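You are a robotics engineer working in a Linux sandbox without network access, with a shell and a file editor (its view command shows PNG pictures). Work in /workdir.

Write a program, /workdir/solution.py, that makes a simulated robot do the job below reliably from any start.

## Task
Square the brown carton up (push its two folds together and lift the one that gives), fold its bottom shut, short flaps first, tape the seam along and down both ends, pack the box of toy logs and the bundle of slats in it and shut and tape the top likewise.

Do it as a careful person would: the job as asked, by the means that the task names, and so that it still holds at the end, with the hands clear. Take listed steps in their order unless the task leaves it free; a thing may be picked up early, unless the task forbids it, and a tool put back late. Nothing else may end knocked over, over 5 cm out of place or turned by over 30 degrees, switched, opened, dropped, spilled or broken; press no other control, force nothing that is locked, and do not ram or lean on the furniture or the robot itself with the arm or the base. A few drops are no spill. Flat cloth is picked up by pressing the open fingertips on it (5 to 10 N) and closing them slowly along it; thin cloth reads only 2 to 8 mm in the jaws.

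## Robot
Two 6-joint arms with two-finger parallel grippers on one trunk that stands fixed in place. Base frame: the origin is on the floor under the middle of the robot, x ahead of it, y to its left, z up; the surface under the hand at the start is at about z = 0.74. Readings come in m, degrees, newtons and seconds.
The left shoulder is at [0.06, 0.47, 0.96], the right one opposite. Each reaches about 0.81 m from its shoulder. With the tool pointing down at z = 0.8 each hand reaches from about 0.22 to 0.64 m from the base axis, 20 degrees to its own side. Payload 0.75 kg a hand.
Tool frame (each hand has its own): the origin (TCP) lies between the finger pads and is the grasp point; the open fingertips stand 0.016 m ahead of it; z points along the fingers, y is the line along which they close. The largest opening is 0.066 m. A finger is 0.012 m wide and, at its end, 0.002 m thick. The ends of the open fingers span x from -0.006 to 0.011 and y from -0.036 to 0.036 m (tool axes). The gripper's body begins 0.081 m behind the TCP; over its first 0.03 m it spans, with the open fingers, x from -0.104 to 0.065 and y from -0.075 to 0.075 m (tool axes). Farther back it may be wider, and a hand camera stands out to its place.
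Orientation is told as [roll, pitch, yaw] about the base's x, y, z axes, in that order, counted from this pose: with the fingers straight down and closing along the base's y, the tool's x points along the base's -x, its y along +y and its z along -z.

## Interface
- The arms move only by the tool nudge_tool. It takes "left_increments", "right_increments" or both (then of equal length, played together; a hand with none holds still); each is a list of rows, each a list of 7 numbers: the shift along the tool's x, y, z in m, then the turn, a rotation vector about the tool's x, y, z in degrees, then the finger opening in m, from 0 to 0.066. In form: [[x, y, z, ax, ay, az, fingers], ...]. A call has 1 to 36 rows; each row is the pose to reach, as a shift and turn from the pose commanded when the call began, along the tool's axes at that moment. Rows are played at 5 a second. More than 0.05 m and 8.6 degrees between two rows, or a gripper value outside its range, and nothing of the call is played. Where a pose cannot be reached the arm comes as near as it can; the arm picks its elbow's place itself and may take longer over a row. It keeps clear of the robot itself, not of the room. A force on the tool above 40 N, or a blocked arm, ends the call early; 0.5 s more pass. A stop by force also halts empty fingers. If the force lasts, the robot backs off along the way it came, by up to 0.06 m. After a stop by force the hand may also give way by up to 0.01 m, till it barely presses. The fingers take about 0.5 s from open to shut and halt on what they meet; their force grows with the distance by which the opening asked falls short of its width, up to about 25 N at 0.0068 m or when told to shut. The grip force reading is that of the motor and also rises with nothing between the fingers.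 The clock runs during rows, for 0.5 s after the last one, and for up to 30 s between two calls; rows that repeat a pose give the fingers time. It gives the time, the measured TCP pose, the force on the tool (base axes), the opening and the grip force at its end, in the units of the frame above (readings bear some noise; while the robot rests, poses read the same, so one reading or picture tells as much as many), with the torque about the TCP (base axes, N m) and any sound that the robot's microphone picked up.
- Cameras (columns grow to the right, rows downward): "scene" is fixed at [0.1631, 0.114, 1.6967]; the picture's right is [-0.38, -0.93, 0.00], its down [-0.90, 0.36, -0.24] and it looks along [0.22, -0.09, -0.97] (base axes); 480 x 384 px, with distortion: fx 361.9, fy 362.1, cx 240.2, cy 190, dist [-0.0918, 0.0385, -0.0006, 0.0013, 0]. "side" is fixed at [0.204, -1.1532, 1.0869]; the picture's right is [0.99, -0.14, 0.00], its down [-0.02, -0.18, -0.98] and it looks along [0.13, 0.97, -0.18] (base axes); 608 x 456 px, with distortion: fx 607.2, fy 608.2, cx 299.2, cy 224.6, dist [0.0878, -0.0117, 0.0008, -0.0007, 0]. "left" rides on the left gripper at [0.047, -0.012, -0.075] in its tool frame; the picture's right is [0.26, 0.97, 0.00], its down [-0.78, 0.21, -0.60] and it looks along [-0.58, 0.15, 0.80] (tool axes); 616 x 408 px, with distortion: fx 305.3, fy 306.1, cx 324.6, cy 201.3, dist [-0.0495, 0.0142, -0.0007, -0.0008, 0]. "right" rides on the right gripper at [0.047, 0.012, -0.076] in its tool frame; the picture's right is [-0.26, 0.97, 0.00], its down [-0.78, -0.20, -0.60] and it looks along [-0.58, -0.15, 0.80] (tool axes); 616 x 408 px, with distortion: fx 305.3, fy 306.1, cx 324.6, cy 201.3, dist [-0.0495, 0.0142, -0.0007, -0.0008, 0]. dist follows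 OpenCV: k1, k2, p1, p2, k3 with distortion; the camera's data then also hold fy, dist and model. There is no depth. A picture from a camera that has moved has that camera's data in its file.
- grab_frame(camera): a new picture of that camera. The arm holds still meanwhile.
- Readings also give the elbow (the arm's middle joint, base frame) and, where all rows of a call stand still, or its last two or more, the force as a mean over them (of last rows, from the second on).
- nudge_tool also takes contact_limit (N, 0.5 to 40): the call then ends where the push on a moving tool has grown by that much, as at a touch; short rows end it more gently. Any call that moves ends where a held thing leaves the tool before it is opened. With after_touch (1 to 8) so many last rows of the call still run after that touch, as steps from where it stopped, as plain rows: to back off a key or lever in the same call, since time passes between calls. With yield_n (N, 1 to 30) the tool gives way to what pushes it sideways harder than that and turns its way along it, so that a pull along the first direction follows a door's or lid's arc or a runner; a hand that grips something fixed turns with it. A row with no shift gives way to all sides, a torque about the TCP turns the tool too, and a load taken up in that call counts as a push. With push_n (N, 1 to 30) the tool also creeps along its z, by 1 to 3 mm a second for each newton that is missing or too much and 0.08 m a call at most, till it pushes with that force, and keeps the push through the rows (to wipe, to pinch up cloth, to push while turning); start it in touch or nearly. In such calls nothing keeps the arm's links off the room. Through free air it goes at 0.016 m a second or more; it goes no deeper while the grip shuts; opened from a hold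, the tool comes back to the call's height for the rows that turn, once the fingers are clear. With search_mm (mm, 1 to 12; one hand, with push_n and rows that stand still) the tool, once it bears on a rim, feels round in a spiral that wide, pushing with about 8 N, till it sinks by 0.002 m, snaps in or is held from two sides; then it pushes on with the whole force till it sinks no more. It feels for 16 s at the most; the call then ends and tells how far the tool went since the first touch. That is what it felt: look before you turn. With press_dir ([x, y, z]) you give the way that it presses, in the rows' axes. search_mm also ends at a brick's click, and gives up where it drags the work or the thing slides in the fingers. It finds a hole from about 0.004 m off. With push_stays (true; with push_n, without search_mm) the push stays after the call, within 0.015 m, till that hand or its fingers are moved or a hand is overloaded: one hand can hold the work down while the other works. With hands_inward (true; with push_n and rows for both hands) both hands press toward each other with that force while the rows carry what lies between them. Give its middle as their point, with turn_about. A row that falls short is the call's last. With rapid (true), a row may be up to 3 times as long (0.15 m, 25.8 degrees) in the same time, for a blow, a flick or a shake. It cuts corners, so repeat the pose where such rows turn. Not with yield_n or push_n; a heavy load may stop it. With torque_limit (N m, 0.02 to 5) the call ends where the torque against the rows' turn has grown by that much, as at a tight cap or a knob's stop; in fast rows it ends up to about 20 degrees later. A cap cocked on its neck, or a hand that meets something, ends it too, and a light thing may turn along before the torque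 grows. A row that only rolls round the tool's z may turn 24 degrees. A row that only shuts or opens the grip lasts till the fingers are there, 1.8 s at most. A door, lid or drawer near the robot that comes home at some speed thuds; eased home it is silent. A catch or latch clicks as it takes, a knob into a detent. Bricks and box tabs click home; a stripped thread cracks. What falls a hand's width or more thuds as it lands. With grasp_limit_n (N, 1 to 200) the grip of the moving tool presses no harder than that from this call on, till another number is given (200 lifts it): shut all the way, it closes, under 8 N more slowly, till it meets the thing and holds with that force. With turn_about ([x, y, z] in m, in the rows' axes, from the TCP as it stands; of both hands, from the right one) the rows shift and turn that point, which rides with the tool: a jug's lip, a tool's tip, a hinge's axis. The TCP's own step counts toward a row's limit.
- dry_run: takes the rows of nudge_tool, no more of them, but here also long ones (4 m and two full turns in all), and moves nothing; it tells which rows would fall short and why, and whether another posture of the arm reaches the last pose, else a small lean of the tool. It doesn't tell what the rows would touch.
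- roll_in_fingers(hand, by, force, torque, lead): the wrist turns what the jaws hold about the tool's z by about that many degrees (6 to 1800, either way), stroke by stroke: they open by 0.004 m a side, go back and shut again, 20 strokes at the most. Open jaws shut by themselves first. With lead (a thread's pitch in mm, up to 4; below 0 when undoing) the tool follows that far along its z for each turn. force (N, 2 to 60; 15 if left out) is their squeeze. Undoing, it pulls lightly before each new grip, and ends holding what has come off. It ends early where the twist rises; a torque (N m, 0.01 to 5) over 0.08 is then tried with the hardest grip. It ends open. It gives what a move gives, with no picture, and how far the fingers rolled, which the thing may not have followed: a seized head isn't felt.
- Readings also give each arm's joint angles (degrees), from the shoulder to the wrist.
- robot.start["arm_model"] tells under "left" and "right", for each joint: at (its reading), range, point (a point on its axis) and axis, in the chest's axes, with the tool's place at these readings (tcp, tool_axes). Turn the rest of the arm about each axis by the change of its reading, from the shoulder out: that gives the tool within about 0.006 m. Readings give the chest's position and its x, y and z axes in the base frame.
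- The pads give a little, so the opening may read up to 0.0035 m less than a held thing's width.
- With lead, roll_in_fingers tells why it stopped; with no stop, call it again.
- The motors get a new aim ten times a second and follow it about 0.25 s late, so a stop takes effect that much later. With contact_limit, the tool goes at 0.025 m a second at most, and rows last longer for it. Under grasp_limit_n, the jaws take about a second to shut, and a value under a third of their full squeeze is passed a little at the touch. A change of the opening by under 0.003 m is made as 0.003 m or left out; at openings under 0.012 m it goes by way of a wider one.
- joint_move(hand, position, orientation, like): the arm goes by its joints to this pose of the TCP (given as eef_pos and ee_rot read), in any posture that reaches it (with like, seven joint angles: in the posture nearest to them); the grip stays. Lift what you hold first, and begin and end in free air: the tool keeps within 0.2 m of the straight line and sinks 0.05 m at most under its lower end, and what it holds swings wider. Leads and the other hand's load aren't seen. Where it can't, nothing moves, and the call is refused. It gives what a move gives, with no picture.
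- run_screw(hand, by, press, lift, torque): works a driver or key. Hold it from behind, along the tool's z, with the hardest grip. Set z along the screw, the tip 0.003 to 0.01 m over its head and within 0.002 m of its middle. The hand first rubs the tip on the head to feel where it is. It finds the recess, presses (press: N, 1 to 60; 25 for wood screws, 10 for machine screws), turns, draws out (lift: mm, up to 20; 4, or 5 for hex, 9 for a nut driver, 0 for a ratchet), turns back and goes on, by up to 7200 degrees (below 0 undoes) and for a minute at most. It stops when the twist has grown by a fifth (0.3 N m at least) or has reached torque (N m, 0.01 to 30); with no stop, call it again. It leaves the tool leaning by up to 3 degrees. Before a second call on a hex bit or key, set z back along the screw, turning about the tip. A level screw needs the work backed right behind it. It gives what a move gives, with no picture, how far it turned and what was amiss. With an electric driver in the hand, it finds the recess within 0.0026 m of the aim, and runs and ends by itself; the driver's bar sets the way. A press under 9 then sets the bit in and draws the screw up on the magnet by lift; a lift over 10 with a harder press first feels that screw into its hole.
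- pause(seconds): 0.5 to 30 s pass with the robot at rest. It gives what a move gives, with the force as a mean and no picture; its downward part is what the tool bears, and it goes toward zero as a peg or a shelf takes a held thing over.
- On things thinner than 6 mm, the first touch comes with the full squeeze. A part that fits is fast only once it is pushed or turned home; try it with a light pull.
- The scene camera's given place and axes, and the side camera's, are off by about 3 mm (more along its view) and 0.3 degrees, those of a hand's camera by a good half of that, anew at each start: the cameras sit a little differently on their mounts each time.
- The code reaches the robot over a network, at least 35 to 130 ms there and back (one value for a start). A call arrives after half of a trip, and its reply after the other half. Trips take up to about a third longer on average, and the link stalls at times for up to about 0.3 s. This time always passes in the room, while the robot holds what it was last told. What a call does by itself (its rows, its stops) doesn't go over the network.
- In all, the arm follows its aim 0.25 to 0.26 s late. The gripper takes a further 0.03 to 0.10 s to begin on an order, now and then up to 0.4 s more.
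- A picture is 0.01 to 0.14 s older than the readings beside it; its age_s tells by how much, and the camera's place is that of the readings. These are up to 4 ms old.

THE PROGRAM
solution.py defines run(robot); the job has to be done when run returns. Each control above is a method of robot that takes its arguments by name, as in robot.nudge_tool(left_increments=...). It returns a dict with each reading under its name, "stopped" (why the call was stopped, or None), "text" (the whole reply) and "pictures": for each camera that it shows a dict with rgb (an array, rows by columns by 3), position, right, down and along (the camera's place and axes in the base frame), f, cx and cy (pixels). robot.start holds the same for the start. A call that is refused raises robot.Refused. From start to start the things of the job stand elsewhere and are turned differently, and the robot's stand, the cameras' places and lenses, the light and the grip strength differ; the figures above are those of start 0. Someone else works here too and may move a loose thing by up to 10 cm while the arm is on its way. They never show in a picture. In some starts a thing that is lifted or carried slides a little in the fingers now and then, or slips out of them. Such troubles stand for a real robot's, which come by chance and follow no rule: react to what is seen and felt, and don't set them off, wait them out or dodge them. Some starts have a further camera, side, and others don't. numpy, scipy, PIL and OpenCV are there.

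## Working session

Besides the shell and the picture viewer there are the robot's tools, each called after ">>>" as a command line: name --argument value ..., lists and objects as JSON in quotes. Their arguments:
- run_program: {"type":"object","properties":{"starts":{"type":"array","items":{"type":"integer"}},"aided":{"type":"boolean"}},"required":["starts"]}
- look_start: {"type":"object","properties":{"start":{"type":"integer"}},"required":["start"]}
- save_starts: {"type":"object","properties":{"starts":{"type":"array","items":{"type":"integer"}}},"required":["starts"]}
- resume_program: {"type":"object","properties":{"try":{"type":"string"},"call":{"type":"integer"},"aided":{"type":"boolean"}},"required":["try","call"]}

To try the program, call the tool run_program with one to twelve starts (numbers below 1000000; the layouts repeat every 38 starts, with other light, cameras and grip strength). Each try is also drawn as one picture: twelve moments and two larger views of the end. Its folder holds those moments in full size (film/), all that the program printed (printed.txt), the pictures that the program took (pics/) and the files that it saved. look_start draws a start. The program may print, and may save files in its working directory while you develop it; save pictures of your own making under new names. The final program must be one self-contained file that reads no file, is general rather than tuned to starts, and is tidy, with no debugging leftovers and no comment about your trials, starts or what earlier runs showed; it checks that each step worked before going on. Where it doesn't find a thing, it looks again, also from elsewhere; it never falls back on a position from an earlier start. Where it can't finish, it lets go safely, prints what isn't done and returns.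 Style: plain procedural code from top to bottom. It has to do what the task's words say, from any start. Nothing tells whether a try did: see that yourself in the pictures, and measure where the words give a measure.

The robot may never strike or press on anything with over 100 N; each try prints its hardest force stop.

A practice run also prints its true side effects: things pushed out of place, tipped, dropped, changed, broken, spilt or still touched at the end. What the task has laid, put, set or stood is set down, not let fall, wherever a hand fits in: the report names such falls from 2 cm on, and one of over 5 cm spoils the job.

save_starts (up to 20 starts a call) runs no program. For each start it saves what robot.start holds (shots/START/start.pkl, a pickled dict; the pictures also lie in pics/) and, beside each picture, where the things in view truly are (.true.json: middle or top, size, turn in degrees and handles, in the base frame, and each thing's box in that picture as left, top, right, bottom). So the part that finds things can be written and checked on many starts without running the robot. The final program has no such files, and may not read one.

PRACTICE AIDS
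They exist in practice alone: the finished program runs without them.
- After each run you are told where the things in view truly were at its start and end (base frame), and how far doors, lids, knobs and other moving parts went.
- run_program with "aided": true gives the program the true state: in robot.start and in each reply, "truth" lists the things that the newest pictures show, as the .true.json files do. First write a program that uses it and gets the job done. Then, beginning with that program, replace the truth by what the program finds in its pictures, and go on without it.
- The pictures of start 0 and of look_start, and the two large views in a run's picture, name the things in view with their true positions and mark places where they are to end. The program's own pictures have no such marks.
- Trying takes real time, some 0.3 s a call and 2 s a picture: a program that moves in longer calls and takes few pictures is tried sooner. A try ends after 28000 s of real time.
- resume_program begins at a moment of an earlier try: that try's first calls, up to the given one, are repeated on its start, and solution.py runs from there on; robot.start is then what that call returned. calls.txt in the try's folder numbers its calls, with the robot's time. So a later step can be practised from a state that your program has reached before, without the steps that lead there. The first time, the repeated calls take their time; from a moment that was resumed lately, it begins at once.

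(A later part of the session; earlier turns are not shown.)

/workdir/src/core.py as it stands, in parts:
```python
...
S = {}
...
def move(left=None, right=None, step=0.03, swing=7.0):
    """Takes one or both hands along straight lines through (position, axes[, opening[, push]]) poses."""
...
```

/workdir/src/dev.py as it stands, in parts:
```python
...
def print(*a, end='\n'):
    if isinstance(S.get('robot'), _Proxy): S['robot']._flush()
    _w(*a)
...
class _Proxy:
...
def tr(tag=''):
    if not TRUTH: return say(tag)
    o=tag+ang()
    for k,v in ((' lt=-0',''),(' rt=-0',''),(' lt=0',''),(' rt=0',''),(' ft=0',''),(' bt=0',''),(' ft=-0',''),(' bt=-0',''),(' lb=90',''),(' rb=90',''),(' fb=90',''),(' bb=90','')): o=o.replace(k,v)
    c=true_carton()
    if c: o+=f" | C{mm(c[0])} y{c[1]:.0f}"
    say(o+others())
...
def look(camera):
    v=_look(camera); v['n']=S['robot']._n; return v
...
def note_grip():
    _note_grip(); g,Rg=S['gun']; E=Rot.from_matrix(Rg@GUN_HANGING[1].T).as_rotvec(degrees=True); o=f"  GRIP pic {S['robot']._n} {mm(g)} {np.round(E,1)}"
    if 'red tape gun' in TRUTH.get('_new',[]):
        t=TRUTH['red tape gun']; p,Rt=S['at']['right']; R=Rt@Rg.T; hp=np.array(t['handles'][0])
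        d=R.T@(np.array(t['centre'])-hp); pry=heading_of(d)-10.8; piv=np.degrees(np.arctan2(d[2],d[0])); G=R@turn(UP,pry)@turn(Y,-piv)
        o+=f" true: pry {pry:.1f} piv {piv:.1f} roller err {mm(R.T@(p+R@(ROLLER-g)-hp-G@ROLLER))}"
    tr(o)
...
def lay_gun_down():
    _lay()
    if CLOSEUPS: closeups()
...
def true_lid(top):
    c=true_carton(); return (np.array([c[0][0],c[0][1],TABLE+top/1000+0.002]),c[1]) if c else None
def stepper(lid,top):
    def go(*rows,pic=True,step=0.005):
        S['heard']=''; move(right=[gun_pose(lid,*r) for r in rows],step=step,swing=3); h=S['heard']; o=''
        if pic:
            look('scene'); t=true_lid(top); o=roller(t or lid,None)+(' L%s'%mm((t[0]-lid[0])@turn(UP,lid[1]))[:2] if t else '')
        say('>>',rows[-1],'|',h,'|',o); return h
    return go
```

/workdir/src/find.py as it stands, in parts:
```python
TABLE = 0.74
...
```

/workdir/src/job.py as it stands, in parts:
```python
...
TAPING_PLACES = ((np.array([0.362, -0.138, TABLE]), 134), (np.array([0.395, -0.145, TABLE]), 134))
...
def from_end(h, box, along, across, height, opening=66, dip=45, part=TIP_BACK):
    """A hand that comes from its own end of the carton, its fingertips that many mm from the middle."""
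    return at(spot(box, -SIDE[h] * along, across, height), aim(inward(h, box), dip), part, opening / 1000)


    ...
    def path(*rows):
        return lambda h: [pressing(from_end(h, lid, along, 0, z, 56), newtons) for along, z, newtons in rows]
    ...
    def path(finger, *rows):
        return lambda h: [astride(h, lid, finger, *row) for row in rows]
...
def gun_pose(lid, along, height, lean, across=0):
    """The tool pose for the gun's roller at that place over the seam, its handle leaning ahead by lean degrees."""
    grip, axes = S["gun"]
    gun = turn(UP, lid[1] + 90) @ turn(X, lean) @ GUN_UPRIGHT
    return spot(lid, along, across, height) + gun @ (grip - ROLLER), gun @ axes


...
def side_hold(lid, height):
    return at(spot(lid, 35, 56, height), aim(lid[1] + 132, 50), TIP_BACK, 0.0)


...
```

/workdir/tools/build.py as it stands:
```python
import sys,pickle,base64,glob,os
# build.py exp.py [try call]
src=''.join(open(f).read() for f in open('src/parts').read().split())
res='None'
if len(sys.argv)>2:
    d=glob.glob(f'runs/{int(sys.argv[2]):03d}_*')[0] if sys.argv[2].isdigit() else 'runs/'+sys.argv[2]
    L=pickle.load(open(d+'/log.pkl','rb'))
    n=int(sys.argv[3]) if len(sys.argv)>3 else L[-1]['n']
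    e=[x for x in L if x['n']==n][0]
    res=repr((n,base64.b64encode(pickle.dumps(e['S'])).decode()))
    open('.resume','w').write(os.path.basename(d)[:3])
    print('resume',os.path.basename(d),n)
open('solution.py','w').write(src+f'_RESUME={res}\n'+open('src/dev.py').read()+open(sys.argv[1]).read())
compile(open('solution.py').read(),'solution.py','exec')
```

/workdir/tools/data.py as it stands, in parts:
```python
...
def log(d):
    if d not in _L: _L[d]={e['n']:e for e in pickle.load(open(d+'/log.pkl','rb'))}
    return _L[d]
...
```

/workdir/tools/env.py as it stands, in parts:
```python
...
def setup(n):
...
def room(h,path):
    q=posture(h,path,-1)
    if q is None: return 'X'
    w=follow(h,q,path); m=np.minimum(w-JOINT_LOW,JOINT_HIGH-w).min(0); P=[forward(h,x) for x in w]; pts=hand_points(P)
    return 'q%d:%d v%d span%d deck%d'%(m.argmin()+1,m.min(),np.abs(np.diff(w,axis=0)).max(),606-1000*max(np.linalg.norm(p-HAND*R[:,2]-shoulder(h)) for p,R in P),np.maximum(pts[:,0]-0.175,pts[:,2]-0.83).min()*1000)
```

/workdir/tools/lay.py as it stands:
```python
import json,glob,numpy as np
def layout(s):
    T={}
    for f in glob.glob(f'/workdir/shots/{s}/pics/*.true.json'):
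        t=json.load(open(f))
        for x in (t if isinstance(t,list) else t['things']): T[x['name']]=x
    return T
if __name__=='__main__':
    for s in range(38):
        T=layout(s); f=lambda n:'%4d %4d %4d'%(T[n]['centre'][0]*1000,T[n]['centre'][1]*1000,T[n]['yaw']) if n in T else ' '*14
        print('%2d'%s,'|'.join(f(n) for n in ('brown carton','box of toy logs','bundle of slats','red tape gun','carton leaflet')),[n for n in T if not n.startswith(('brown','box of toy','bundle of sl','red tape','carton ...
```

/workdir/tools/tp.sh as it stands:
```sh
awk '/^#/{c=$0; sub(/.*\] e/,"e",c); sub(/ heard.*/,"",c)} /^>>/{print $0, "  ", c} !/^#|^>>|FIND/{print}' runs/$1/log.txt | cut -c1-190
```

View /workdir/v/a.png

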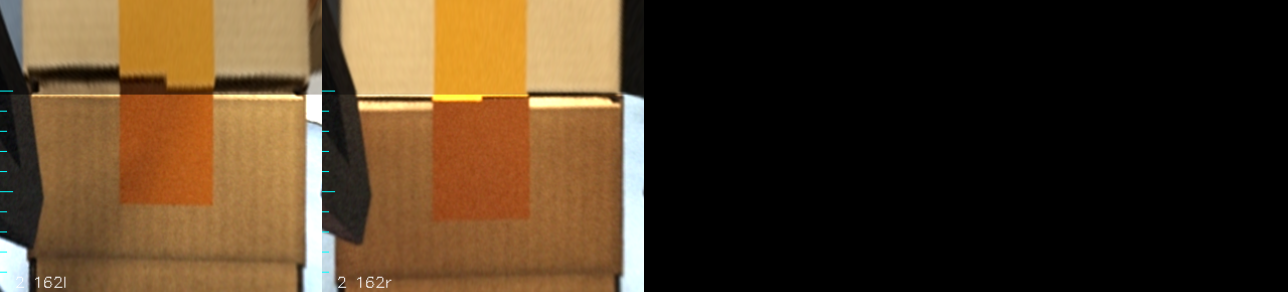

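```bash
cd /workdir && cat > /tmp/t5.py <<'EOF'
import sys; sys.path.insert(0,'/workdir/tools')
from data import *
for d in sorted(glob.glob('/workdir/runs/067_*'))+['/workdir/runs/081_start2']:
    L=log(d); f=[e['reply']['right_grasp_force'] for e in L.values() if 0.02<e['reply'].get('right_gripper_width',0)<0.024]
    g=[e['reply']['left_grasp_force'] for e in L.values() if e['reply'].get('left_gripper_width',1)<0.002]
    print(d[-8:],np.median(f) if f else None,np.median(g) if g else None)
L=log('/workdir/runs/084_start2')
for n,e in L.items():
    if e['name']=='nudge_tool' and 'right_increments' in e['kw'] and n<180:
        S.update(e['S']); q=S['goal']['right']; dq=S['joints']['right']+S['offset']['right']-q
        print(n,np.round(q),np.round(dq,2),e['reply'].get('heard',''),e['reply']['right_grasp_force'])
EOF
python3 /tmp/t5.py
cat > /tmp/t1.py <<'EOF'
import sys; sys.path.insert(0,'/workdir/tools')
from env import *
setup(2)
for W in TAPING_PLACES:
 for top in (164,94):
  for dh in (-3,0,4,8):
    lid=(np.array([*W[0][:2],TABLE+top/1000]),W[1]+dh)
    print(W[0][0],top,lid[1],'R',[room('right',[gun_pose(lid,*r) for r in ((-175,60,-25),(-145,-48,l),(-100,-48,l),(-100,5,l),(-100,10,-20))]).split(' deck')[0] for l in (-52,-60)],
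       'L',[room('right',[gun_pose(lid,*r) for r in ((-145,-48,-48),(-100,0,-10),(100,0,-10),(116,0,l),(90,5,l),(90,-30,l))]) for l in (65,72,78)])
EOF
python3 /tmp/t1.py
```

```text
7_start0 None 19.2
7_start1 None None
_start10 None 25.7
_start15 None 23.4
_start18 25.0 19.5
_start28 None 25.65
_start32 29.9 22.2
_start33 27.0 20.85
7_start4 33.0 24.35
7_start5 None 25.35
7_start6 None 24.6
7_start9 33.1 25.5
1_start2 27.0 21.1
94 [ -5.  39.  70.  61.  82. -48.] [-0.15  0.19 -0.42 -0.43  0.09 -0.09]  27.3
98 [ -4.  35.  74.  62.  81. -48.] [-0.04 -0.45  0.19 -0.33 -0.05 -0.26]  27.4
100 [ -4.  35.  75.  63.  81. -48.] [-0.13 -0.34  0.3  -0.18 -0.09 -0.46]  27.3
102 [ -4.  34.  76.  63.  80. -48.] [-0.25 -0.29 -0.09 -0.29  0.06 -0.84]  26.6
104 [ -4.  34.  77.  63.  80. -48.] [-0.47 -0.45  0.02 -0.4  -0.1  -1.23]  27.1
106 [ -3.  33.  78.  63.  80. -48.] [-0.6  -0.21 -0.26 -0.42 -0.16 -1.32]  26.3
108 [ -3.  33.  78.  63.  79. -49.] [-0.72 -0.38 -0.32 -0.54 -0.22 -1.62] rip 27.4
110 [ -3.  33.  78.  63.  80. -48.] [-0.52 -0.34 -0.16 -0.49 -0.23 -1.83]  26.8
112 [ -3.  32.  77.  63.  80. -47.] [-0.52 -0.52  0.12 -0.55 -0.44 -1.94]  27.0
114 [ -3.  32.  77.  63.  80. -46.] [-0.52 -0.31  0.03 -0.51 -0.46 -1.87]  26.6
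116 [ -3.  31.  76.  62.  81. -45.] [-0.42 -0.52  0.27 -0.58 -0.49 -2.  ] rip 26.9
118 [ -3.  31.  76.  62.  81. -45.] [-0.42 -0.35  0.13 -0.45 -0.22 -2.34]  27.1
120 [ -3.  31.  75.  62.  82. -44.] [-0.42 -0.3   0.12 -0.32 -0.26 -2.28] rip 27.2
122 [ -3.  30.  75.  62.  82. -43.] [-0.42 -0.37  0.34 -0.21 -0.31 -2.43]  26.4
124 [ -3.  30.  74.  62.  83. -42.] [-0.52 -0.45  0.19 -0.19 -0.16 -1.29]  27.2
126 [  1.  19.  78.  54.  76. -41.] [ 0.07 -0.13  0.17  0.44 -0.17 -0.32]  27.3
128 [ 10.   8.  84.  42.  66. -38.] [ 0.04 -0.09  0.07  0.05 -0.18  0.03]  27.2
130 [ 14.   4.  89.  37.  61. -37.] [ 0.06  0.05 -0.24 -0.03  0.12  0.19]  27.0
132 [ 18.   1.  92.  32.  56. -35.] [-0.07 -0.65 -0.24  0.39 -0.14  0.55] rip 27.1
134 [ 32.  -5. 100.  25.  48. -21.] [-0.06 -1.02 -0.3   0.3  -0.3   0.89] rip, rip, rip 26.9
138 [ 48.  -7. 102.  10.  43.   1.] [ 0.   -1.15 -0.05  0.43 -0.67  0.8 ] rip, rip, rip 27.2
140 [ 61.  -5.  97. -13.  47.  21.] [ 0.45  0.05 -0.17 -0.19  0.05  1.18]  27.0
142 [ 73.  -0.  92. -29.  55.  32.] [ 0.05  0.04  0.07 -0.02  0.    0.15]  26.9
144 [ 84.   9.  83. -44.  68.  39.] [-0.05  0.19 -0.32  0.44  0.29  0.25]  26.9
146 [ 94.  25.  70. -58.  83.  37.] [-0.03 -0.18  0.43  0.06 -0.18  0.68]  26.8
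148 [100.  43.  57. -70.  95.  31.] [ 0.05  0.16 -0.11  0.23  0.18  0.8 ]  26.7
150 [100.  42.  60. -70.  94.  32.] [ 0.33  0.08 -0.44  0.02 -0.11  0.89]  26.7
152 [ 99.  41.  62. -70.  93.  33.] [ 0.58 -0.27  0.05 -0.01 -0.33  1.42]  26.8
154 [ 99.  41.  62. -69.  93.  34.] [ 0.48 -0.1  -0.31  0.15 -0.12  1.18]  26.8
156 [ 99.  41.  64. -70.  92.  34.] [ 0.54  0.04 -0.46  0.2  -0.17  1.29]  27.1
158 [ 99.  40.  65. -70.  92.  35.] [ 0.6  -0.24 -0.38  0.25 -0.43  1.32] rip 27.2
160 [ 99.  39.  66. -70.  91.  35.] [ 0.77 -0.24 -0.26  0.3  -0.38  1.47]  26.8
162 [ 99.  40.  67. -70.  91.  36.] [ 0.67  0.18 -0.56  0.29 -0.18  1.84] rip 27.1
164 [ 99.  40.  67. -70.  91.  37.] [ 0.67  0.08 -0.34  0.28 -0.17  1.73]  27.6
166 [ 99.  40.  68. -70.  90.  38.] [ 0.67 -0.03 -0.18  0.27 -0.28  1.82]  26.7
168 [ 99.  41.  68. -70.  90.  39.] [ 0.67 -0.06  0.01  0.26 -0.48  1.93]  26.8
170 [ 99.  41.  69. -70.  90.  39.] [ 0.67 -0.11  0.12  0.26 -0.59  1.85]  27.3
172 [ 96.  33.  74. -64.  84.  42.] [-0.    0.15 -0.41 -0.08  0.22  0.77]  26.7
174 [ 93.  25.  79. -59.  78.  44.] [ 0.05 -0.08  0.22 -0.23 -0.11  0.66]  27.0
176 [ 86.  13.  88. -50.  66.  45.] [ 0.13 -0.01 -0.09 -0.33  0.1   0.6 ]  26.9
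178 [ 80.   6.  75. -33.  70.  31.] [-0.04 -0.14 -0.31 -0.01  0.3   0.19] snap 27.4
0.362 164 131 R ['q2:31 v5 span70', 'q2:24 v5 span70'] L ['q2:18 v11 span24 deck107', 'q2:10 v11 span14 deck78', 'q2:4 v13 span8 deck53']
0.362 164 134 R ['q2:27 v5 span55', 'q2:20 v4 span55'] L ['q2:23 v11 span41 deck107', 'q2:17 v11 span32 deck78', 'q2:11 v11 span26 deck53']
0.362 164 138 R ['q2:21 v5 span35', 'q2:13 v6 span35'] L ['q2:25 v12 span57 deck107', 'q2:23 v12 span57 deck78', 'q2:18 v11 span51 deck53']
0.362 164 142 R ['q2:14 v7 span16', 'q2:4 v10 span11'] L ['q2:19 v12 span33 deck107', 'q2:19 v12 span33 deck78', 'q2:19 v12 span33 deck53']
0.362 94 131 R ['q2:24 v5 span101', 'q2:16 v4 span82'] L ['q2:14 v15 span34 deck37', 'q2:6 v15 span20 deck8', 'X']
0.362 94 134 R ['q2:21 v5 span81', 'q2:13 v4 span62'] L ['q2:19 v16 span52 deck37', 'q2:12 v16 span38 deck8', 'q2:5 v16 span28 deck-16']
0.362 94 138 R ['q2:16 v5 span56', 'q2:7 v6 span37'] L ['q2:20 v16 span66 deck37', 'q2:17 v16 span63 deck8', 'q2:12 v16 span53 deck-16']
0.362 94 142 R ['q2:9 v6 span31', 'X'] L ['q2:14 v16 span42 deck37', 'q2:14 v17 span42 deck8', 'q2:14 v17 span42 deck-16']
0.395 164 131 R ['q2:24 v5 span42', 'q2:17 v5 span42'] L ['q2:21 v11 span33 deck107', 'q2:14 v11 span25 deck78', 'q2:9 v11 span18 deck53']
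0.395 164 134 R ['q2:19 v5 span27', 'q2:11 v6 span27'] L ['q2:23 v11 span49 deck107', 'q2:20 v11 span43 deck78', 'q2:15 v11 span37 deck53']
0.395 164 138 R ['q2:11 v8 span7', 'X'] L ['q2:16 v11 span24 deck107', 'q2:16 v11 span24 deck78', 'q2:16 v11 span24 deck53']
0.395 164 142 R ['X', 'X'] L ['q2:3 v18 span1 deck107', 'q2:3 v18 span1 deck78', 'q2:3 v18 span1 deck53']
0.395 94 131 R ['q2:18 v5 span67', 'q2:9 v5 span48'] L ['q2:17 v15 span44 deck37', 'q2:9 v15 span31 deck8', 'q2:3 v15 span20 deck-16']
0.395 94 134 R ['q2:14 v5 span48', 'q2:4 v6 span29'] L ['q2:18 v15 span58 deck37', 'q2:14 v15 span49 deck8', 'q2:8 v15 span39 deck-16']
0.395 94 138 R ['q2:7 v7 span22', 'X'] L ['q2:12 v16 span33 deck37', 'q2:12 v16 span33 deck8', 'q2:12 v16 span33 deck-16']
0.395 94 142 R ['X', 'X'] L ['q2:2 v16 span8 deck37', 'q2:2 v16 span8 deck8', 'q2:2 v16 span8 deck-16']
```

```bash
cd /workdir && cat > exp/m3.py <<'EOF'
CLOSEUPS=True
def experiment(robot):
    look('scene'); tr('start'); lid=true_lid(162); note_grip(); go=stepper(lid,162)
    go((-160,10,-40),(-145,-46,-52),step=0.015)
    go((-108,-46,-52)); go((-101,-44,-52))
    for z in (-30,-15,0): go((-100,z,-52))
    go((-102,10,-50)); go((-103,20,-35)); go((-102,18,-22)); go((-99,6,-14)); go((-94,0,-10)); go((-80,-2,-10),(-5,-2,-10))
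    move(left=[from_end("left", lid, 60, 0, 30), from_end("left", lid, 80, 30, 40, 0), side_hold(lid, 40)], step=0.012, swing=5)
    move(left=side_hold(lid, -20), step=0.006)
    go((90,-2,-10)); go((106,0,0)); go((116,-2,10),(117,-4,25),(116,0,65)); go((114,2,75))
    for r in ((106,4,75),(100,6,75),(94,8,75),(90,8,75),(90,-4,75),(90,-16,75),(90,-28,75),(92,-32,60),(96,-36,45),(98,-38,38),(100,-40,32),(101,-41,27),(102,-42,22)):
        if 'snap' in go(r): break
    go((135,-38,22),(140,50,15),step=0.01)
    go((60,80,0),(-170,90,-20),step=0.025)
    move(left=[side_hold(lid, 40), from_end("left", lid, 170, 0, 120, 66, 50)], step=0.02)
    lay_gun_down()
EOF
python3 tools/build.py exp/m3.py 081_start2 90
```

```text
resume 081_start2 90
```

>>> resume_program --try "081_start2" --call 90 --aided true

```text
start 2: the program ran to its end; ended at 310 s after 86 calls; force stops 0; side effects: none; picture: runs/085_start2/film.png
truly, at the start (base frame, m): brown carton middle [0.437, -0.01, 0.742], turned -90.0 degrees; box of toy logs middle [0.446, 0.238, 0.761], turned 2.0 degrees; brown carton inside top [0.397, -0.01, 0.813], turned -90.0 degrees; bundle of slats middle [0.542, 0.18, 0.755], turned 0.0 degrees; brown carton front bottom flap middle [0.356, -0.01, 0.742], turned to 0.0 degrees (shut 90.0, open 0.0); brown carton left bottom flap middle [0.36, 0.025, 0.748], turned to 0.0 degrees (shut 90.0, open 0.0); brown carton back bottom flap middle [0.356, -0.15, 0.751], turned to 0.0 degrees (shut 90.0, open 0.0); brown carton left wall middle [0.437, 0.025, 0.748], turned to 2.0 degrees (shut 90.0, open 0.0); brown carton back wall middle [0.437, -0.15, 0.751], turned to 178.0 degrees (shut 90.0, open 0.0); brown carton left top flap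 middle [0.514, 0.025, 0.748], turned to 0.0 degrees (shut 90.0, open 0.0); brown carton front top flap middle [0.518, -0.01, 0.742], turned to 0.0 degrees (shut 90.0, open 0.0); brown carton back top flap middle [0.518, -0.15, 0.751], turned to 0.0 degrees (shut 90.0, open 0.0); red tape gun middle [0.456, -0.364, 0.769], turned 0.0 degrees; carton leaflet middle [0.741, -0.08, 0.873], turned -90.0 degrees
truly, at the end (base frame, m): brown carton middle [0.312, -0.188, 0.856], turned -41.0 degrees; box of toy logs middle [0.446, 0.238, 0.761], turned 2.0 degrees; brown carton inside top [0.359, -0.134, 0.896], turned -41.0 degrees; bundle of slats middle [0.542, 0.18, 0.755], turned 0.0 degrees; brown carton right bottom flap middle [0.41, -0.181, 0.898], turned to 89.9 degrees (shut 90.0, open 0.0); brown carton right wall middle [0.438, -0.203, 0.856], turned to 92.3 degrees (shut 90.0, open 0.0); brown carton left bottom flap middle [0.305, -0.084, 0.898], turned to 89.9 degrees (shut 90.0, open 0.0); brown carton left wall middle [0.277, -0.062, 0.856], turned to 92.3 degrees (shut 90.0, open 0.0); brown carton front bottom flap middle [0.336, -0.161, 0.902], turned to 90.2 degrees (shut 90.0, open 0.0); brown carton back bottom flap middle [0.379, -0.103, 0.902], turned to 90.2 degrees (shut 90.0, open 0.0); brown carton right top flap middle [0.437, -0.203, 0.779], turned to -0.0 degrees (shut 90.0, open 0.0); brown carton left top flap middle [0.277, -0.062, 0.779], turned to -0.0 degrees (shut 90.0, open 0.0); red tape gun middle [0.462, -0.368, 0.769], turned 0.0 degrees; brown carton back wall middle [0.402, -0.077, 0.856], turned to 87.7 degrees (shut 90.0, open 0.0); brown carton front top flap middle [0.312, -0.188, 0.775], turned to 0.9 degrees (shut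 90.0, open 0.0); brown carton back top flap middle [0.402, -0.077, 0.775], turned to 1.5 degrees (shut 90.0, open 0.0)
truly, parts that move: brown carton front bottom flap turns from 90 (shut) to 0 (open) degrees: 0 at the start, 0 to 90.3 on the way, 90.2 at the end; brown carton left bottom flap turns from 90 (shut) to 0 (open) degrees: 0 at the start, 0 to 90 on the way, 89.9 at the end; brown carton back bottom flap turns from 90 (shut) to 0 (open) degrees: 0 at the start, 0 to 90.3 on the way, 90.2 at the end; brown carton left wall turns from 90 (shut) to 0 (open) degrees: 2 at the start, 2 to 92.3 on the way, 92.3 at the end; brown carton back wall turns from 90 (shut) to 0 (open) degrees: 178 at the start, 87.7 to 178 on the way, 87.7 at the end; brown carton left top flap turns from 90 (shut) to 0 (open) degrees: 0 at the start, 0 to 0 on the way, -0 at the end; brown carton front top flap turns from 90 (shut) to 0 (open) degrees: 0 at the start, 0 to 0.9 on the way, 0.9 at the end; brown carton back top flap turns from 90 (shut) to 0 (open) degrees: 0 at the start, 0 to 2.5 on the way, 1.5 at the end
```

```bash
cd /workdir && d=$(ls runs | tail -1); sh tools/tp.sh $d | sed -E 's/pic [0-9]+ roller//'; python3 tools/walls.py ${d:0:3}
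```

```text
start bt=2 lw=92 | C[ 354 -134  856] y136 logs[446 238 761   2   0] slats[542 180 755   0   0] gun[ 554 -322 1067  136   90] leaflet[741 -80 873 -90   0]
  GRIP pic 93 [35  2 -9] [-0.  -0.   0.1] true: pry 0.5 piv -0.5 roller err [0 0 4] bt=2 lw=92 | C[ 354 -134  856] y136
>> (-145, -46, -52) |  |  [-145    1  -47] read [-146   -3  -47] lean -51 pry 0 piv -1 L[0 0]    e[-1 -2 0] a0.5 F[-10  2 -3] w21.8
>> (-108, -46, -52) |  |  [-121    2  -52] read [-120   -1  -49] lean -49 pry 1 piv -0 L[0 0]    e[4 -8 3] a2.2 F[18 -5 -6] w22.0
>> (-101, -44, -52) |  |  [-120    1  -60] read [-114    1  -47] lean -45 pry 4 piv 1 L[0 0]    e[5 -8 4] a2.7 F[19 -6 -5] w22.7
>> (-100, -30, -52) |  |  [-120    0  -52] read [-111   -1  -35] lean -44 pry 6 piv 0 L[0 0]    e[3 -7 2] a2.4 F[3 -3 -10] w23.0
>> (-100, -15, -52) | rip |  [-121    0  -40] read [-110   -1  -20] lean -43 pry 7 piv 0 L[0 0]    e[3 -7 1] a2.4 F[2 -3 -10] w23.2
>> (-100, 0, -52) |  |  [-121    0  -25] read [-110   -1   -6] lean -43 pry 7 piv 0 L[0 0]    e[3 -7 1] a2.3 F[4 -3 -10] w23.2
>> (-102, 10, -50) |  |  [-120    0  -14] read [-110    0    5] lean -42 pry 7 piv 1 L[0 0]    e[2 -5 0] a1.8 F[2 -3 -8] w23.2
>> (-103, 20, -35) |  |  [-114    3    9] read [-104    1   21] lean -30 pry 5 piv 0 L[0 0]    e[0 -1 2] a0.6 F[15 0 -2] w22.9
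>> (-102, 18, -22) |  |  [-103    3   15] read [-102    0   19] lean -21 pry 1 piv -1 L[0 0]    e[-1 0 1] a0.2 F[14 0 -1] w21.8
>> (-99, 6, -14) | rip |  [-95   5  14] read [-95   4  17] lean -14 pry 0 piv 0 L[0 0]    e[-2 0 10] a1.7 F[11 1 4] w21.8
>> (-94, 0, -10) |  |  [-88   2  15] read [-92   6  16] lean -11 pry -0 piv 2 L[0 0]    e[-1 0 16] a2.1 F[10 3 6] w21.8
>> (-5, -2, -10) | rip, rip, rip |  [ 3  3 14] read [-2  8 16] lean -12 pry -1 piv 2 L[0 0]    e[-1 0 17] a2.7 F[9 3 7] w21.8
>> (90, -2, -10) | rip, rip, rip |  [96  2 14] read [93  9 16] lean -12 pry -1 piv 2 L[0 2]    e[-1 -2 17] a2.7 F[-2 -5 -1] w21.8
>> (106, 0, 0) |  |  [122   1  -2] read [115   1   0] lean -4 pry -2 piv 1 L[0 2]    e[-4 2 -1] a1.6 F[-6 -7 -9] w22.1
>> (116, 0, 65) |  |  [125   2 -14] read [120   0  -5] lean 61 pry -3 piv 0 L[0 1]    e[-2 1 -2] a1.1 F[2 -16 -5] w22.3
>> (114, 2, 75) |  |  [125   4 -14] read [122   1  -4] lean 70 pry -3 piv -0 L[0 1]    e[-6 2 -1] a1.8 F[2 -17 -4] w22.3
>> (106, 4, 75) | rip |  [125   3 -17] read [117   1   1] lean 68 pry -6 piv 0 L[-1  1]    e[-9 3 2] a2.1 F[-8 21 -5] w23.0
>> (100, 6, 75) |  |  [125   3 -18] read [117   2   2] lean 66 pry -6 piv 0 L[-2  0]    e[-12  4  3] a3.1 F[-8 24 -5] w23.0
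>> (94, 8, 75) |  |  [127 -11 -23] read [113   2   5] lean 64 pry -9 piv 5 L[-5 -2]    e[-11  4  4] a2.9 F[-8 20 -6] w24.1
>> (90, 8, 75) |  |  [127 -15 -25] read [110   3   4] lean 63 pry -9 piv 6 L[-5 -2]    e[-12  5  4] a3.3 F[-10 23 -6] w24.3
>> (90, -4, 75) |  |  [128 -23 -40] read [108   2  -9] lean 63 pry -10 piv 8 L[-5 -2]    e[-11  4  1] a2.6 F[-7 7 0] w24.7
>> (90, -16, 75) | rip |  [130 -30 -54] read [106   2 -20] lean 62 pry -11 piv 10 L[-5 -2]    e[-9 3 1] a2.3 F[-6 6 -1] w25.0
>> (90, -28, 75) |  |  [130 -31 -67] read [104   3 -32] lean 62 pry -11 piv 11 L[-5 -2]    e[-8 2 1] a2.3 F[-6 6 0] w25.0
>> (92, -32, 60) |  |  [131 -31 -59] read [ 98   3 -32] lean 48 pry -11 piv 11 L[-5 -2]    e[-1 0 1] a1.0 F[-2 16 -5] w25.0
>> (96, -36, 45) |  |  [135 -25 -52] read [103   4 -36] lean 35 pry -10 piv 9 L[-5 -2]    e[0 1 1] a0.7 F[-1 15 -4] w24.1
>> (98, -38, 38) |  |  [138 -24 -50] read [106   4 -38] lean 28 pry -9 piv 9 L[-5 -2]    e[-1 1 1] a0.8 F[0 14 -3] w23.9
>> (100, -40, 32) |  |  [140 -22 -48] read [110   4 -38] lean 23 pry -8 piv 8 L[-5 -2]    e[-3 2 3] a0.9 F[-1 14 -1] w23.9
>> (101, -41, 27) |  |  [145 -23 -44] read [113   4 -37] lean 17 pry -9 piv 9 L[-5 -2]    e[-4 2 5] a1.3 F[-2 14 0] w23.9
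>> (102, -42, 22) |  |  [149 -22 -41] read [116   5 -36] lean 12 pry -9 piv 8 L[-5 -2]    e[-5 3 7] a1.8 F[-1 12 1] w23.9
>> (140, 50, 15) | snap |  [163  -2  45] read [145   3  50] lean 10 pry -5 piv 2 L[-5 -2]    e[0 -1 0] a0.5 F[0  1 -10] w22.7
>> (-170, 90, -20) |  |  [-160  -17   87] read [-167  -12   87] lean -21 pry -1 piv 1 L[-5 -2]    e[0 -2 -3] a0.3 F[-15  0 -13] w21.8
-- lay_gun_down
  CLOSEUP 162 left 171
  CLOSEUP 162 right 175
```

View /workdir/v/a.png

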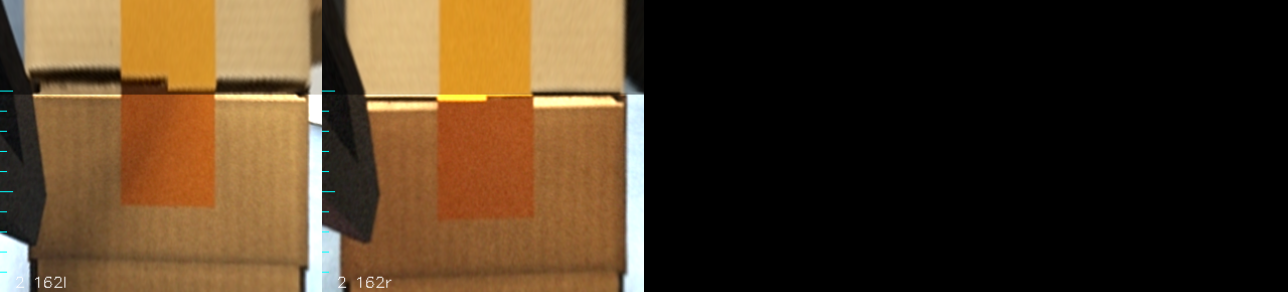

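```bash
cd /workdir; ls; wc -l src/parts/*.py src/dev.py; cat src/parts/core.py
```

```text
exp
pics
runs
shots
solution.py
src
start0
tools
v
 173 src/dev.py
 173 totalwc: 'src/parts/*.py': Not a directory
cat: src/parts/core.py: Not a directory
```

```bash
cd /workdir; sed -n 1,420p src/parts/job.py
```

```text
sed: can't read src/parts/job.py: Not a directory
```

```bash
cd /workdir; ls -la src exp tools; cat src/parts; cat tools/build.py; wc -l src/*.py
```

```text
exp:
total 260
drwxr-xr-x  2 agent agent 4096 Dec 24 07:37 .
drwxr-xr-x 10 agent agent 4096 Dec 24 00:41 ..
-rw-r--r--  1 agent agent  565 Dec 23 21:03 e1.py
-rw-r--r--  1 agent agent 1211 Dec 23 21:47 e10.py
-rw-r--r--  1 agent agent  535 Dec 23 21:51 e11.py
-rw-r--r--  1 agent agent  762 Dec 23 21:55 e12.py
-rw-r--r--  1 agent agent  690 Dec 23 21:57 e13.py
-rw-r--r--  1 agent agent  341 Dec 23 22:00 e14.py
-rw-r--r--  1 agent agent  661 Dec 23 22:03 e15.py
-rw-r--r--  1 agent agent  584 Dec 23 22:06 e16.py
-rw-r--r--  1 agent agent 1486 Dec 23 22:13 e17.py
-rw-r--r--  1 agent agent  695 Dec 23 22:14 e18.py
-rw-r--r--  1 agent agent  659 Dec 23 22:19 e19.py
-rw-r--r--  1 agent agent 1174 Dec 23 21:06 e2.py
-rw-r--r--  1 agent agent 1557 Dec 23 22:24 e20.py
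-rw-r--r--  1 agent agent  723 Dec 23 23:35 e21.py
-rw-r--r--  1 agent agent  875 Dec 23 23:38 e22.py
-rw-r--r--  1 agent agent 1929 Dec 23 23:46 e23.py
-rw-r--r--  1 agent agent 1667 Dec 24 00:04 e24.py
-rw-r--r--  1 agent agent 1143 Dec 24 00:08 e25.py
-rw-r--r--  1 agent agent  799 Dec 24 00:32 e26.py
-rw-r--r--  1 agent agent 1222 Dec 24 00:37 e27.py
-rw-r--r--  1 agent agent 1355 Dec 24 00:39 e28.py
-rw-r--r--  1 agent agent 1332 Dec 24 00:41 e29.py
-rw-r--r--  1 agent agent 1246 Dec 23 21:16 e3.py
-rw-r--r--  1 agent agent  856 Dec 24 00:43 e30.py
-rw-r--r--  1 agent agent 1183 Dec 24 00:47 e31.py
-rw-r--r--  1 agent agent 1413 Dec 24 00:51 e32.py
-rw-r--r--  1 agent agent  832 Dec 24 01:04 e33.py
-rw-r--r--  1 agent agent  970 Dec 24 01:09 e34.py
-rw-r--r--  1 agent agent  570 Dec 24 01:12 e35.py
-rw-r--r--  1 agent agent  504 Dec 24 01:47 e36.py
-rw-r--r--  1 agent agent 1192 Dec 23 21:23 e4.py
-rw-r--r--  1 agent agent  331 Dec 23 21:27 e5.py
-rw-r--r--  1 agent agent 1119 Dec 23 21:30 e6.py
-rw-r--r--  1 agent agent  937 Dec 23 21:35 e7.py
-rw-r--r--  1 agent agent  722 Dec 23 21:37 e8.py
-rw-r--r--  1 agent agent 1252 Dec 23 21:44 e9.py
-rw-r--r--  1 agent agent  209 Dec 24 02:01 f1.py
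-rw-r--r--  1 agent agent  956 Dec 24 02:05 f2.py
-rw-r--r--  1 agent agent  773 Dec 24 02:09 f3.py
-rw-r--r--  1 agent agent 1981 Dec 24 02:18 f4.py
-rw-r--r--  1 agent agent 1677 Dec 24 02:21 f5.py
-rw-r--r--  1 agent agent 1289 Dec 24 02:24 f6.py
-rw-r--r--  1 agent agent  186 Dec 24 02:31 f7.py
-rw-r--r--  1 agent agent  178 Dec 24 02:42 g1.py
-rw-r--r--  1 agent agent  745 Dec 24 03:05 g2.py
-rw-r--r--  1 agent agent  132 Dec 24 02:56 g3.py
-rw-r--r--  1 agent agent  669 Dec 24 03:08 g4.py
-rw-r--r--  1 agent agent  344 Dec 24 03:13 g5.py
-rw-r--r--  1 agent agent  987 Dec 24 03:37 g6.py
-rw-r--r--  1 agent agent  626 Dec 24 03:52 g7.py
-rw-r--r--  1 agent agent  796 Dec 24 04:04 h1.py
-rw-r--r--  1 agent agent 1310 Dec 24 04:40 i1.py
-rw-r--r--  1 agent agent  851 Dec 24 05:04 j1.py
-rw-r--r--  1 agent agent 1209 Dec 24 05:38 j2.py
-rw-r--r--  1 agent agent 1435 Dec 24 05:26 j3.py
-rw-r--r--  1 agent agent  572 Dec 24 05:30 j4.py
-rw-r--r--  1 agent agent 2120 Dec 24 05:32 j5.py
-rw-r--r--  1 agent agent  182 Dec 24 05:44 k1.py
-rw-r--r--  1 agent agent  492 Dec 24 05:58 k2.py
-rw-r--r--  1 agent agent   14 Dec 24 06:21 m0.py
-rw-r--r--  1 agent agent 1653 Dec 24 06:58 m1.py
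-rw-r--r--  1 agent agent 1079 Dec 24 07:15 m2.py
-rw-r--r--  1 agent agent 1044 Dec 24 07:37 m3.py

src:
total 196
drwxr-xr-x  2 agent agent  4096 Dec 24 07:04 .
drwxr-xr-x 10 agent agent  4096 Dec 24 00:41 ..
-rw-r--r--  1 agent agent 14233 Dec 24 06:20 core.py
-rw-r--r--  1 agent agent 12238 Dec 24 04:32 core_h1.py
-rw-r--r--  1 agent agent 10221 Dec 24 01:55 core_old.py
-rw-r--r--  1 agent agent  8942 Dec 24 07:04 dev.py
-rw-r--r--  1 agent agent  6846 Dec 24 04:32 dev_h1.py
-rw-r--r--  1 agent agent  7381 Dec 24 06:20 dev_i1.py
-rw-r--r--  1 agent agent  7046 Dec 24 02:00 dev_old.py
-rw-r--r--  1 agent agent 12229 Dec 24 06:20 find.py
-rw-r--r--  1 agent agent  8223 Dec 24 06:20 find_i1.py
-rw-r--r--  1 agent agent 26623 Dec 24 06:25 job.py
-rw-r--r--  1 agent agent 13502 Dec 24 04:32 job_h1.py
-rw-r--r--  1 agent agent 21316 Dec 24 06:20 job_i1.py
-rw-r--r--  1 agent agent    46 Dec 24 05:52 parts
-rw-r--r--  1 agent agent  7734 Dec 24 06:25 see.py
-rw-r--r--  1 agent agent  7934 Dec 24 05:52 see_old.py

tools:
total 1700
drwxr-xr-x  2 agent agent    4096 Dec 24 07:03 .
drwxr-xr-x 10 agent agent    4096 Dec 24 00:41 ..
-rw-r--r--  1 agent agent     729 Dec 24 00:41 build.py
-rw-r--r--  1 agent agent 1326030 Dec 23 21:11 cal.pkl
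-rw-r--r--  1 agent agent    2720 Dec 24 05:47 col.py
-rw-r--r--  1 agent agent    2188 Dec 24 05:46 data.py
-rw-r--r--  1 agent agent    2869 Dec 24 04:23 design.py
-rw-r--r--  1 agent agent    1655 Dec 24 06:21 env.py
-rw-r--r--  1 agent agent    1682 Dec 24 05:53 ev.py
-rw-r--r--  1 agent agent    1053 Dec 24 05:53 ev1.py
-rw-r--r--  1 agent agent    1333 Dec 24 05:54 ev2.py
-rw-r--r--  1 agent agent     413 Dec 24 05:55 ev3.py
-rw-r--r--  1 agent agent    1635 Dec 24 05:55 ev4.py
-rw-r--r--  1 agent agent    4536 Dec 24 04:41 fake.py
-rw-r--r--  1 agent agent     229 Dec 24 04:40 fakeall.sh
-rw-r--r--  1 agent agent       0 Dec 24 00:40 fk.py
-rw-r--r--  1 agent agent     804 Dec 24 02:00 front.json
-rw-r--r--  1 agent agent     761 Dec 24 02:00 front.py
-rw-r--r--  1 agent agent    2637 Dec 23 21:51 geo.py
-rw-r--r--  1 agent agent     761 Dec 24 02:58 goods.py
-rw-r--r--  1 agent agent    1711 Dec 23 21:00 kin.py
-rw-r--r--  1 agent agent     643 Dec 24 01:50 lay.py
-rw-r--r--  1 agent agent    1121 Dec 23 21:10 leaf.py
-rw-r--r--  1 agent agent    2363 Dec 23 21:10 leaf2.py
-rw-r--r--  1 agent agent    3181 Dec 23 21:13 leaf3.py
-rw-r--r--  1 agent agent  176103 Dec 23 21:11 leafref.png
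-rwxr-xr-x  1 agent agent     162 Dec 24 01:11 lg.sh
-rw-r--r--  1 agent agent    1226 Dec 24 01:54 load.py
-rw-r--r--  1 agent agent     731 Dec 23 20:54 mont.py
-rw-r--r--  1 agent agent     431 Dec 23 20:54 o1.py
-rw-r--r--  1 agent agent    1229 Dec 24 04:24 pick.py
-rw-r--r--  1 agent agent    1418 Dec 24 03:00 place.py
-rw-r--r--  1 agent agent    4765 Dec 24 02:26 plan.py
-rw-r--r--  1 agent agent    1161 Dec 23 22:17 reach1.py
-rw-r--r--  1 agent agent    1126 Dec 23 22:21 reach2.py
-rw-r--r--  1 agent agent    2031 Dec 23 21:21 servo.py
-rw-r--r--  1 agent agent    2023 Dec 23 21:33 servo2.py
-rw-r--r--  1 agent agent    1333 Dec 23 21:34 servo3.py
-rw-r--r--  1 agent agent    2312 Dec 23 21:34 servo4.py
-rw-r--r--  1 agent agent     691 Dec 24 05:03 show.py
-rw-r--r--  1 agent agent    1884 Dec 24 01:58 srch.py
-rw-r--r--  1 agent agent    1419 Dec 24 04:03 srch10.py
-rw-r--r--  1 agent agent    1895 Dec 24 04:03 srch11.py
-rw-r--r--  1 agent agent    1702 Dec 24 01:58 srch2.py
-rw-r--r--  1 agent agent    1007 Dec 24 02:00 srch3.py
-rw-r--r--  1 agent agent    1135 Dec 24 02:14 srch4.py
-rw-r--r--  1 agent agent    1771 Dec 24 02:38 srch5.py
-rw-r--r--  1 agent agent     970 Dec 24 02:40 srch6.py
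-rw-r--r--  1 agent agent    1268 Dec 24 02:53 srch7.py
-rw-r--r--  1 agent agent    1251 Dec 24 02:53 srch8.py
-rw-r--r--  1 agent agent     989 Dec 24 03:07 srch9.py
-rw-r--r--  1 agent agent    1108 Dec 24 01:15 stiff.py
-rw-r--r--  1 agent agent    1881 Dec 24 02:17 stiff2.py
-rw-r--r--  1 agent agent     407 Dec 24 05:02 sum.py
-rw-r--r--  1 agent agent    1013 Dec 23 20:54 tab.py
-rw-r--r--  1 agent agent    1517 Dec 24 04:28 tcal.py
-rw-r--r--  1 agent agent    1127 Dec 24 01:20 top.py
-rw-r--r--  1 agent agent     137 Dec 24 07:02 tp.sh
-rw-r--r--  1 agent agent    1650 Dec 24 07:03 walls.py
src/core.py src/see.py src/find.py src/job.py
import sys,pickle,base64,glob,os
# build.py exp.py [try call]
src=''.join(open(f).read() for f in open('src/parts').read().split())
res='None'
if len(sys.argv)>2:
    d=glob.glob(f'runs/{int(sys.argv[2]):03d}_*')[0] if sys.argv[2].isdigit() else 'runs/'+sys.argv[2]
    L=pickle.load(open(d+'/log.pkl','rb'))
    n=int(sys.argv[3]) if len(sys.argv)>3 else L[-1]['n']
    e=[x for x in L if x['n']==n][0]
    res=repr((n,base64.b64encode(pickle.dumps(e['S'])).decode()))
    open('.resume','w').write(os.path.basename(d)[:3])
    print('resume',os.path.basename(d),n)
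open('solution.py','w').write(src+f'_RESUME={res}\n'+open('src/dev.py').read()+open(sys.argv[1]).read())
compile(open('solution.py').read(),'solution.py','exec')
   334 src/core.py
   296 src/core_h1.py
   252 src/core_old.py
   173 src/dev.py
   131 src/dev_h1.py
   142 src/dev_i1.py
   133 src/dev_old.py
   239 src/find.py
   157 src/find_i1.py
   554 src/job.py
   274 src/job_h1.py
   440 src/job_i1.py
   153 src/see.py
   164 src/see_old.py
  3442 total
```

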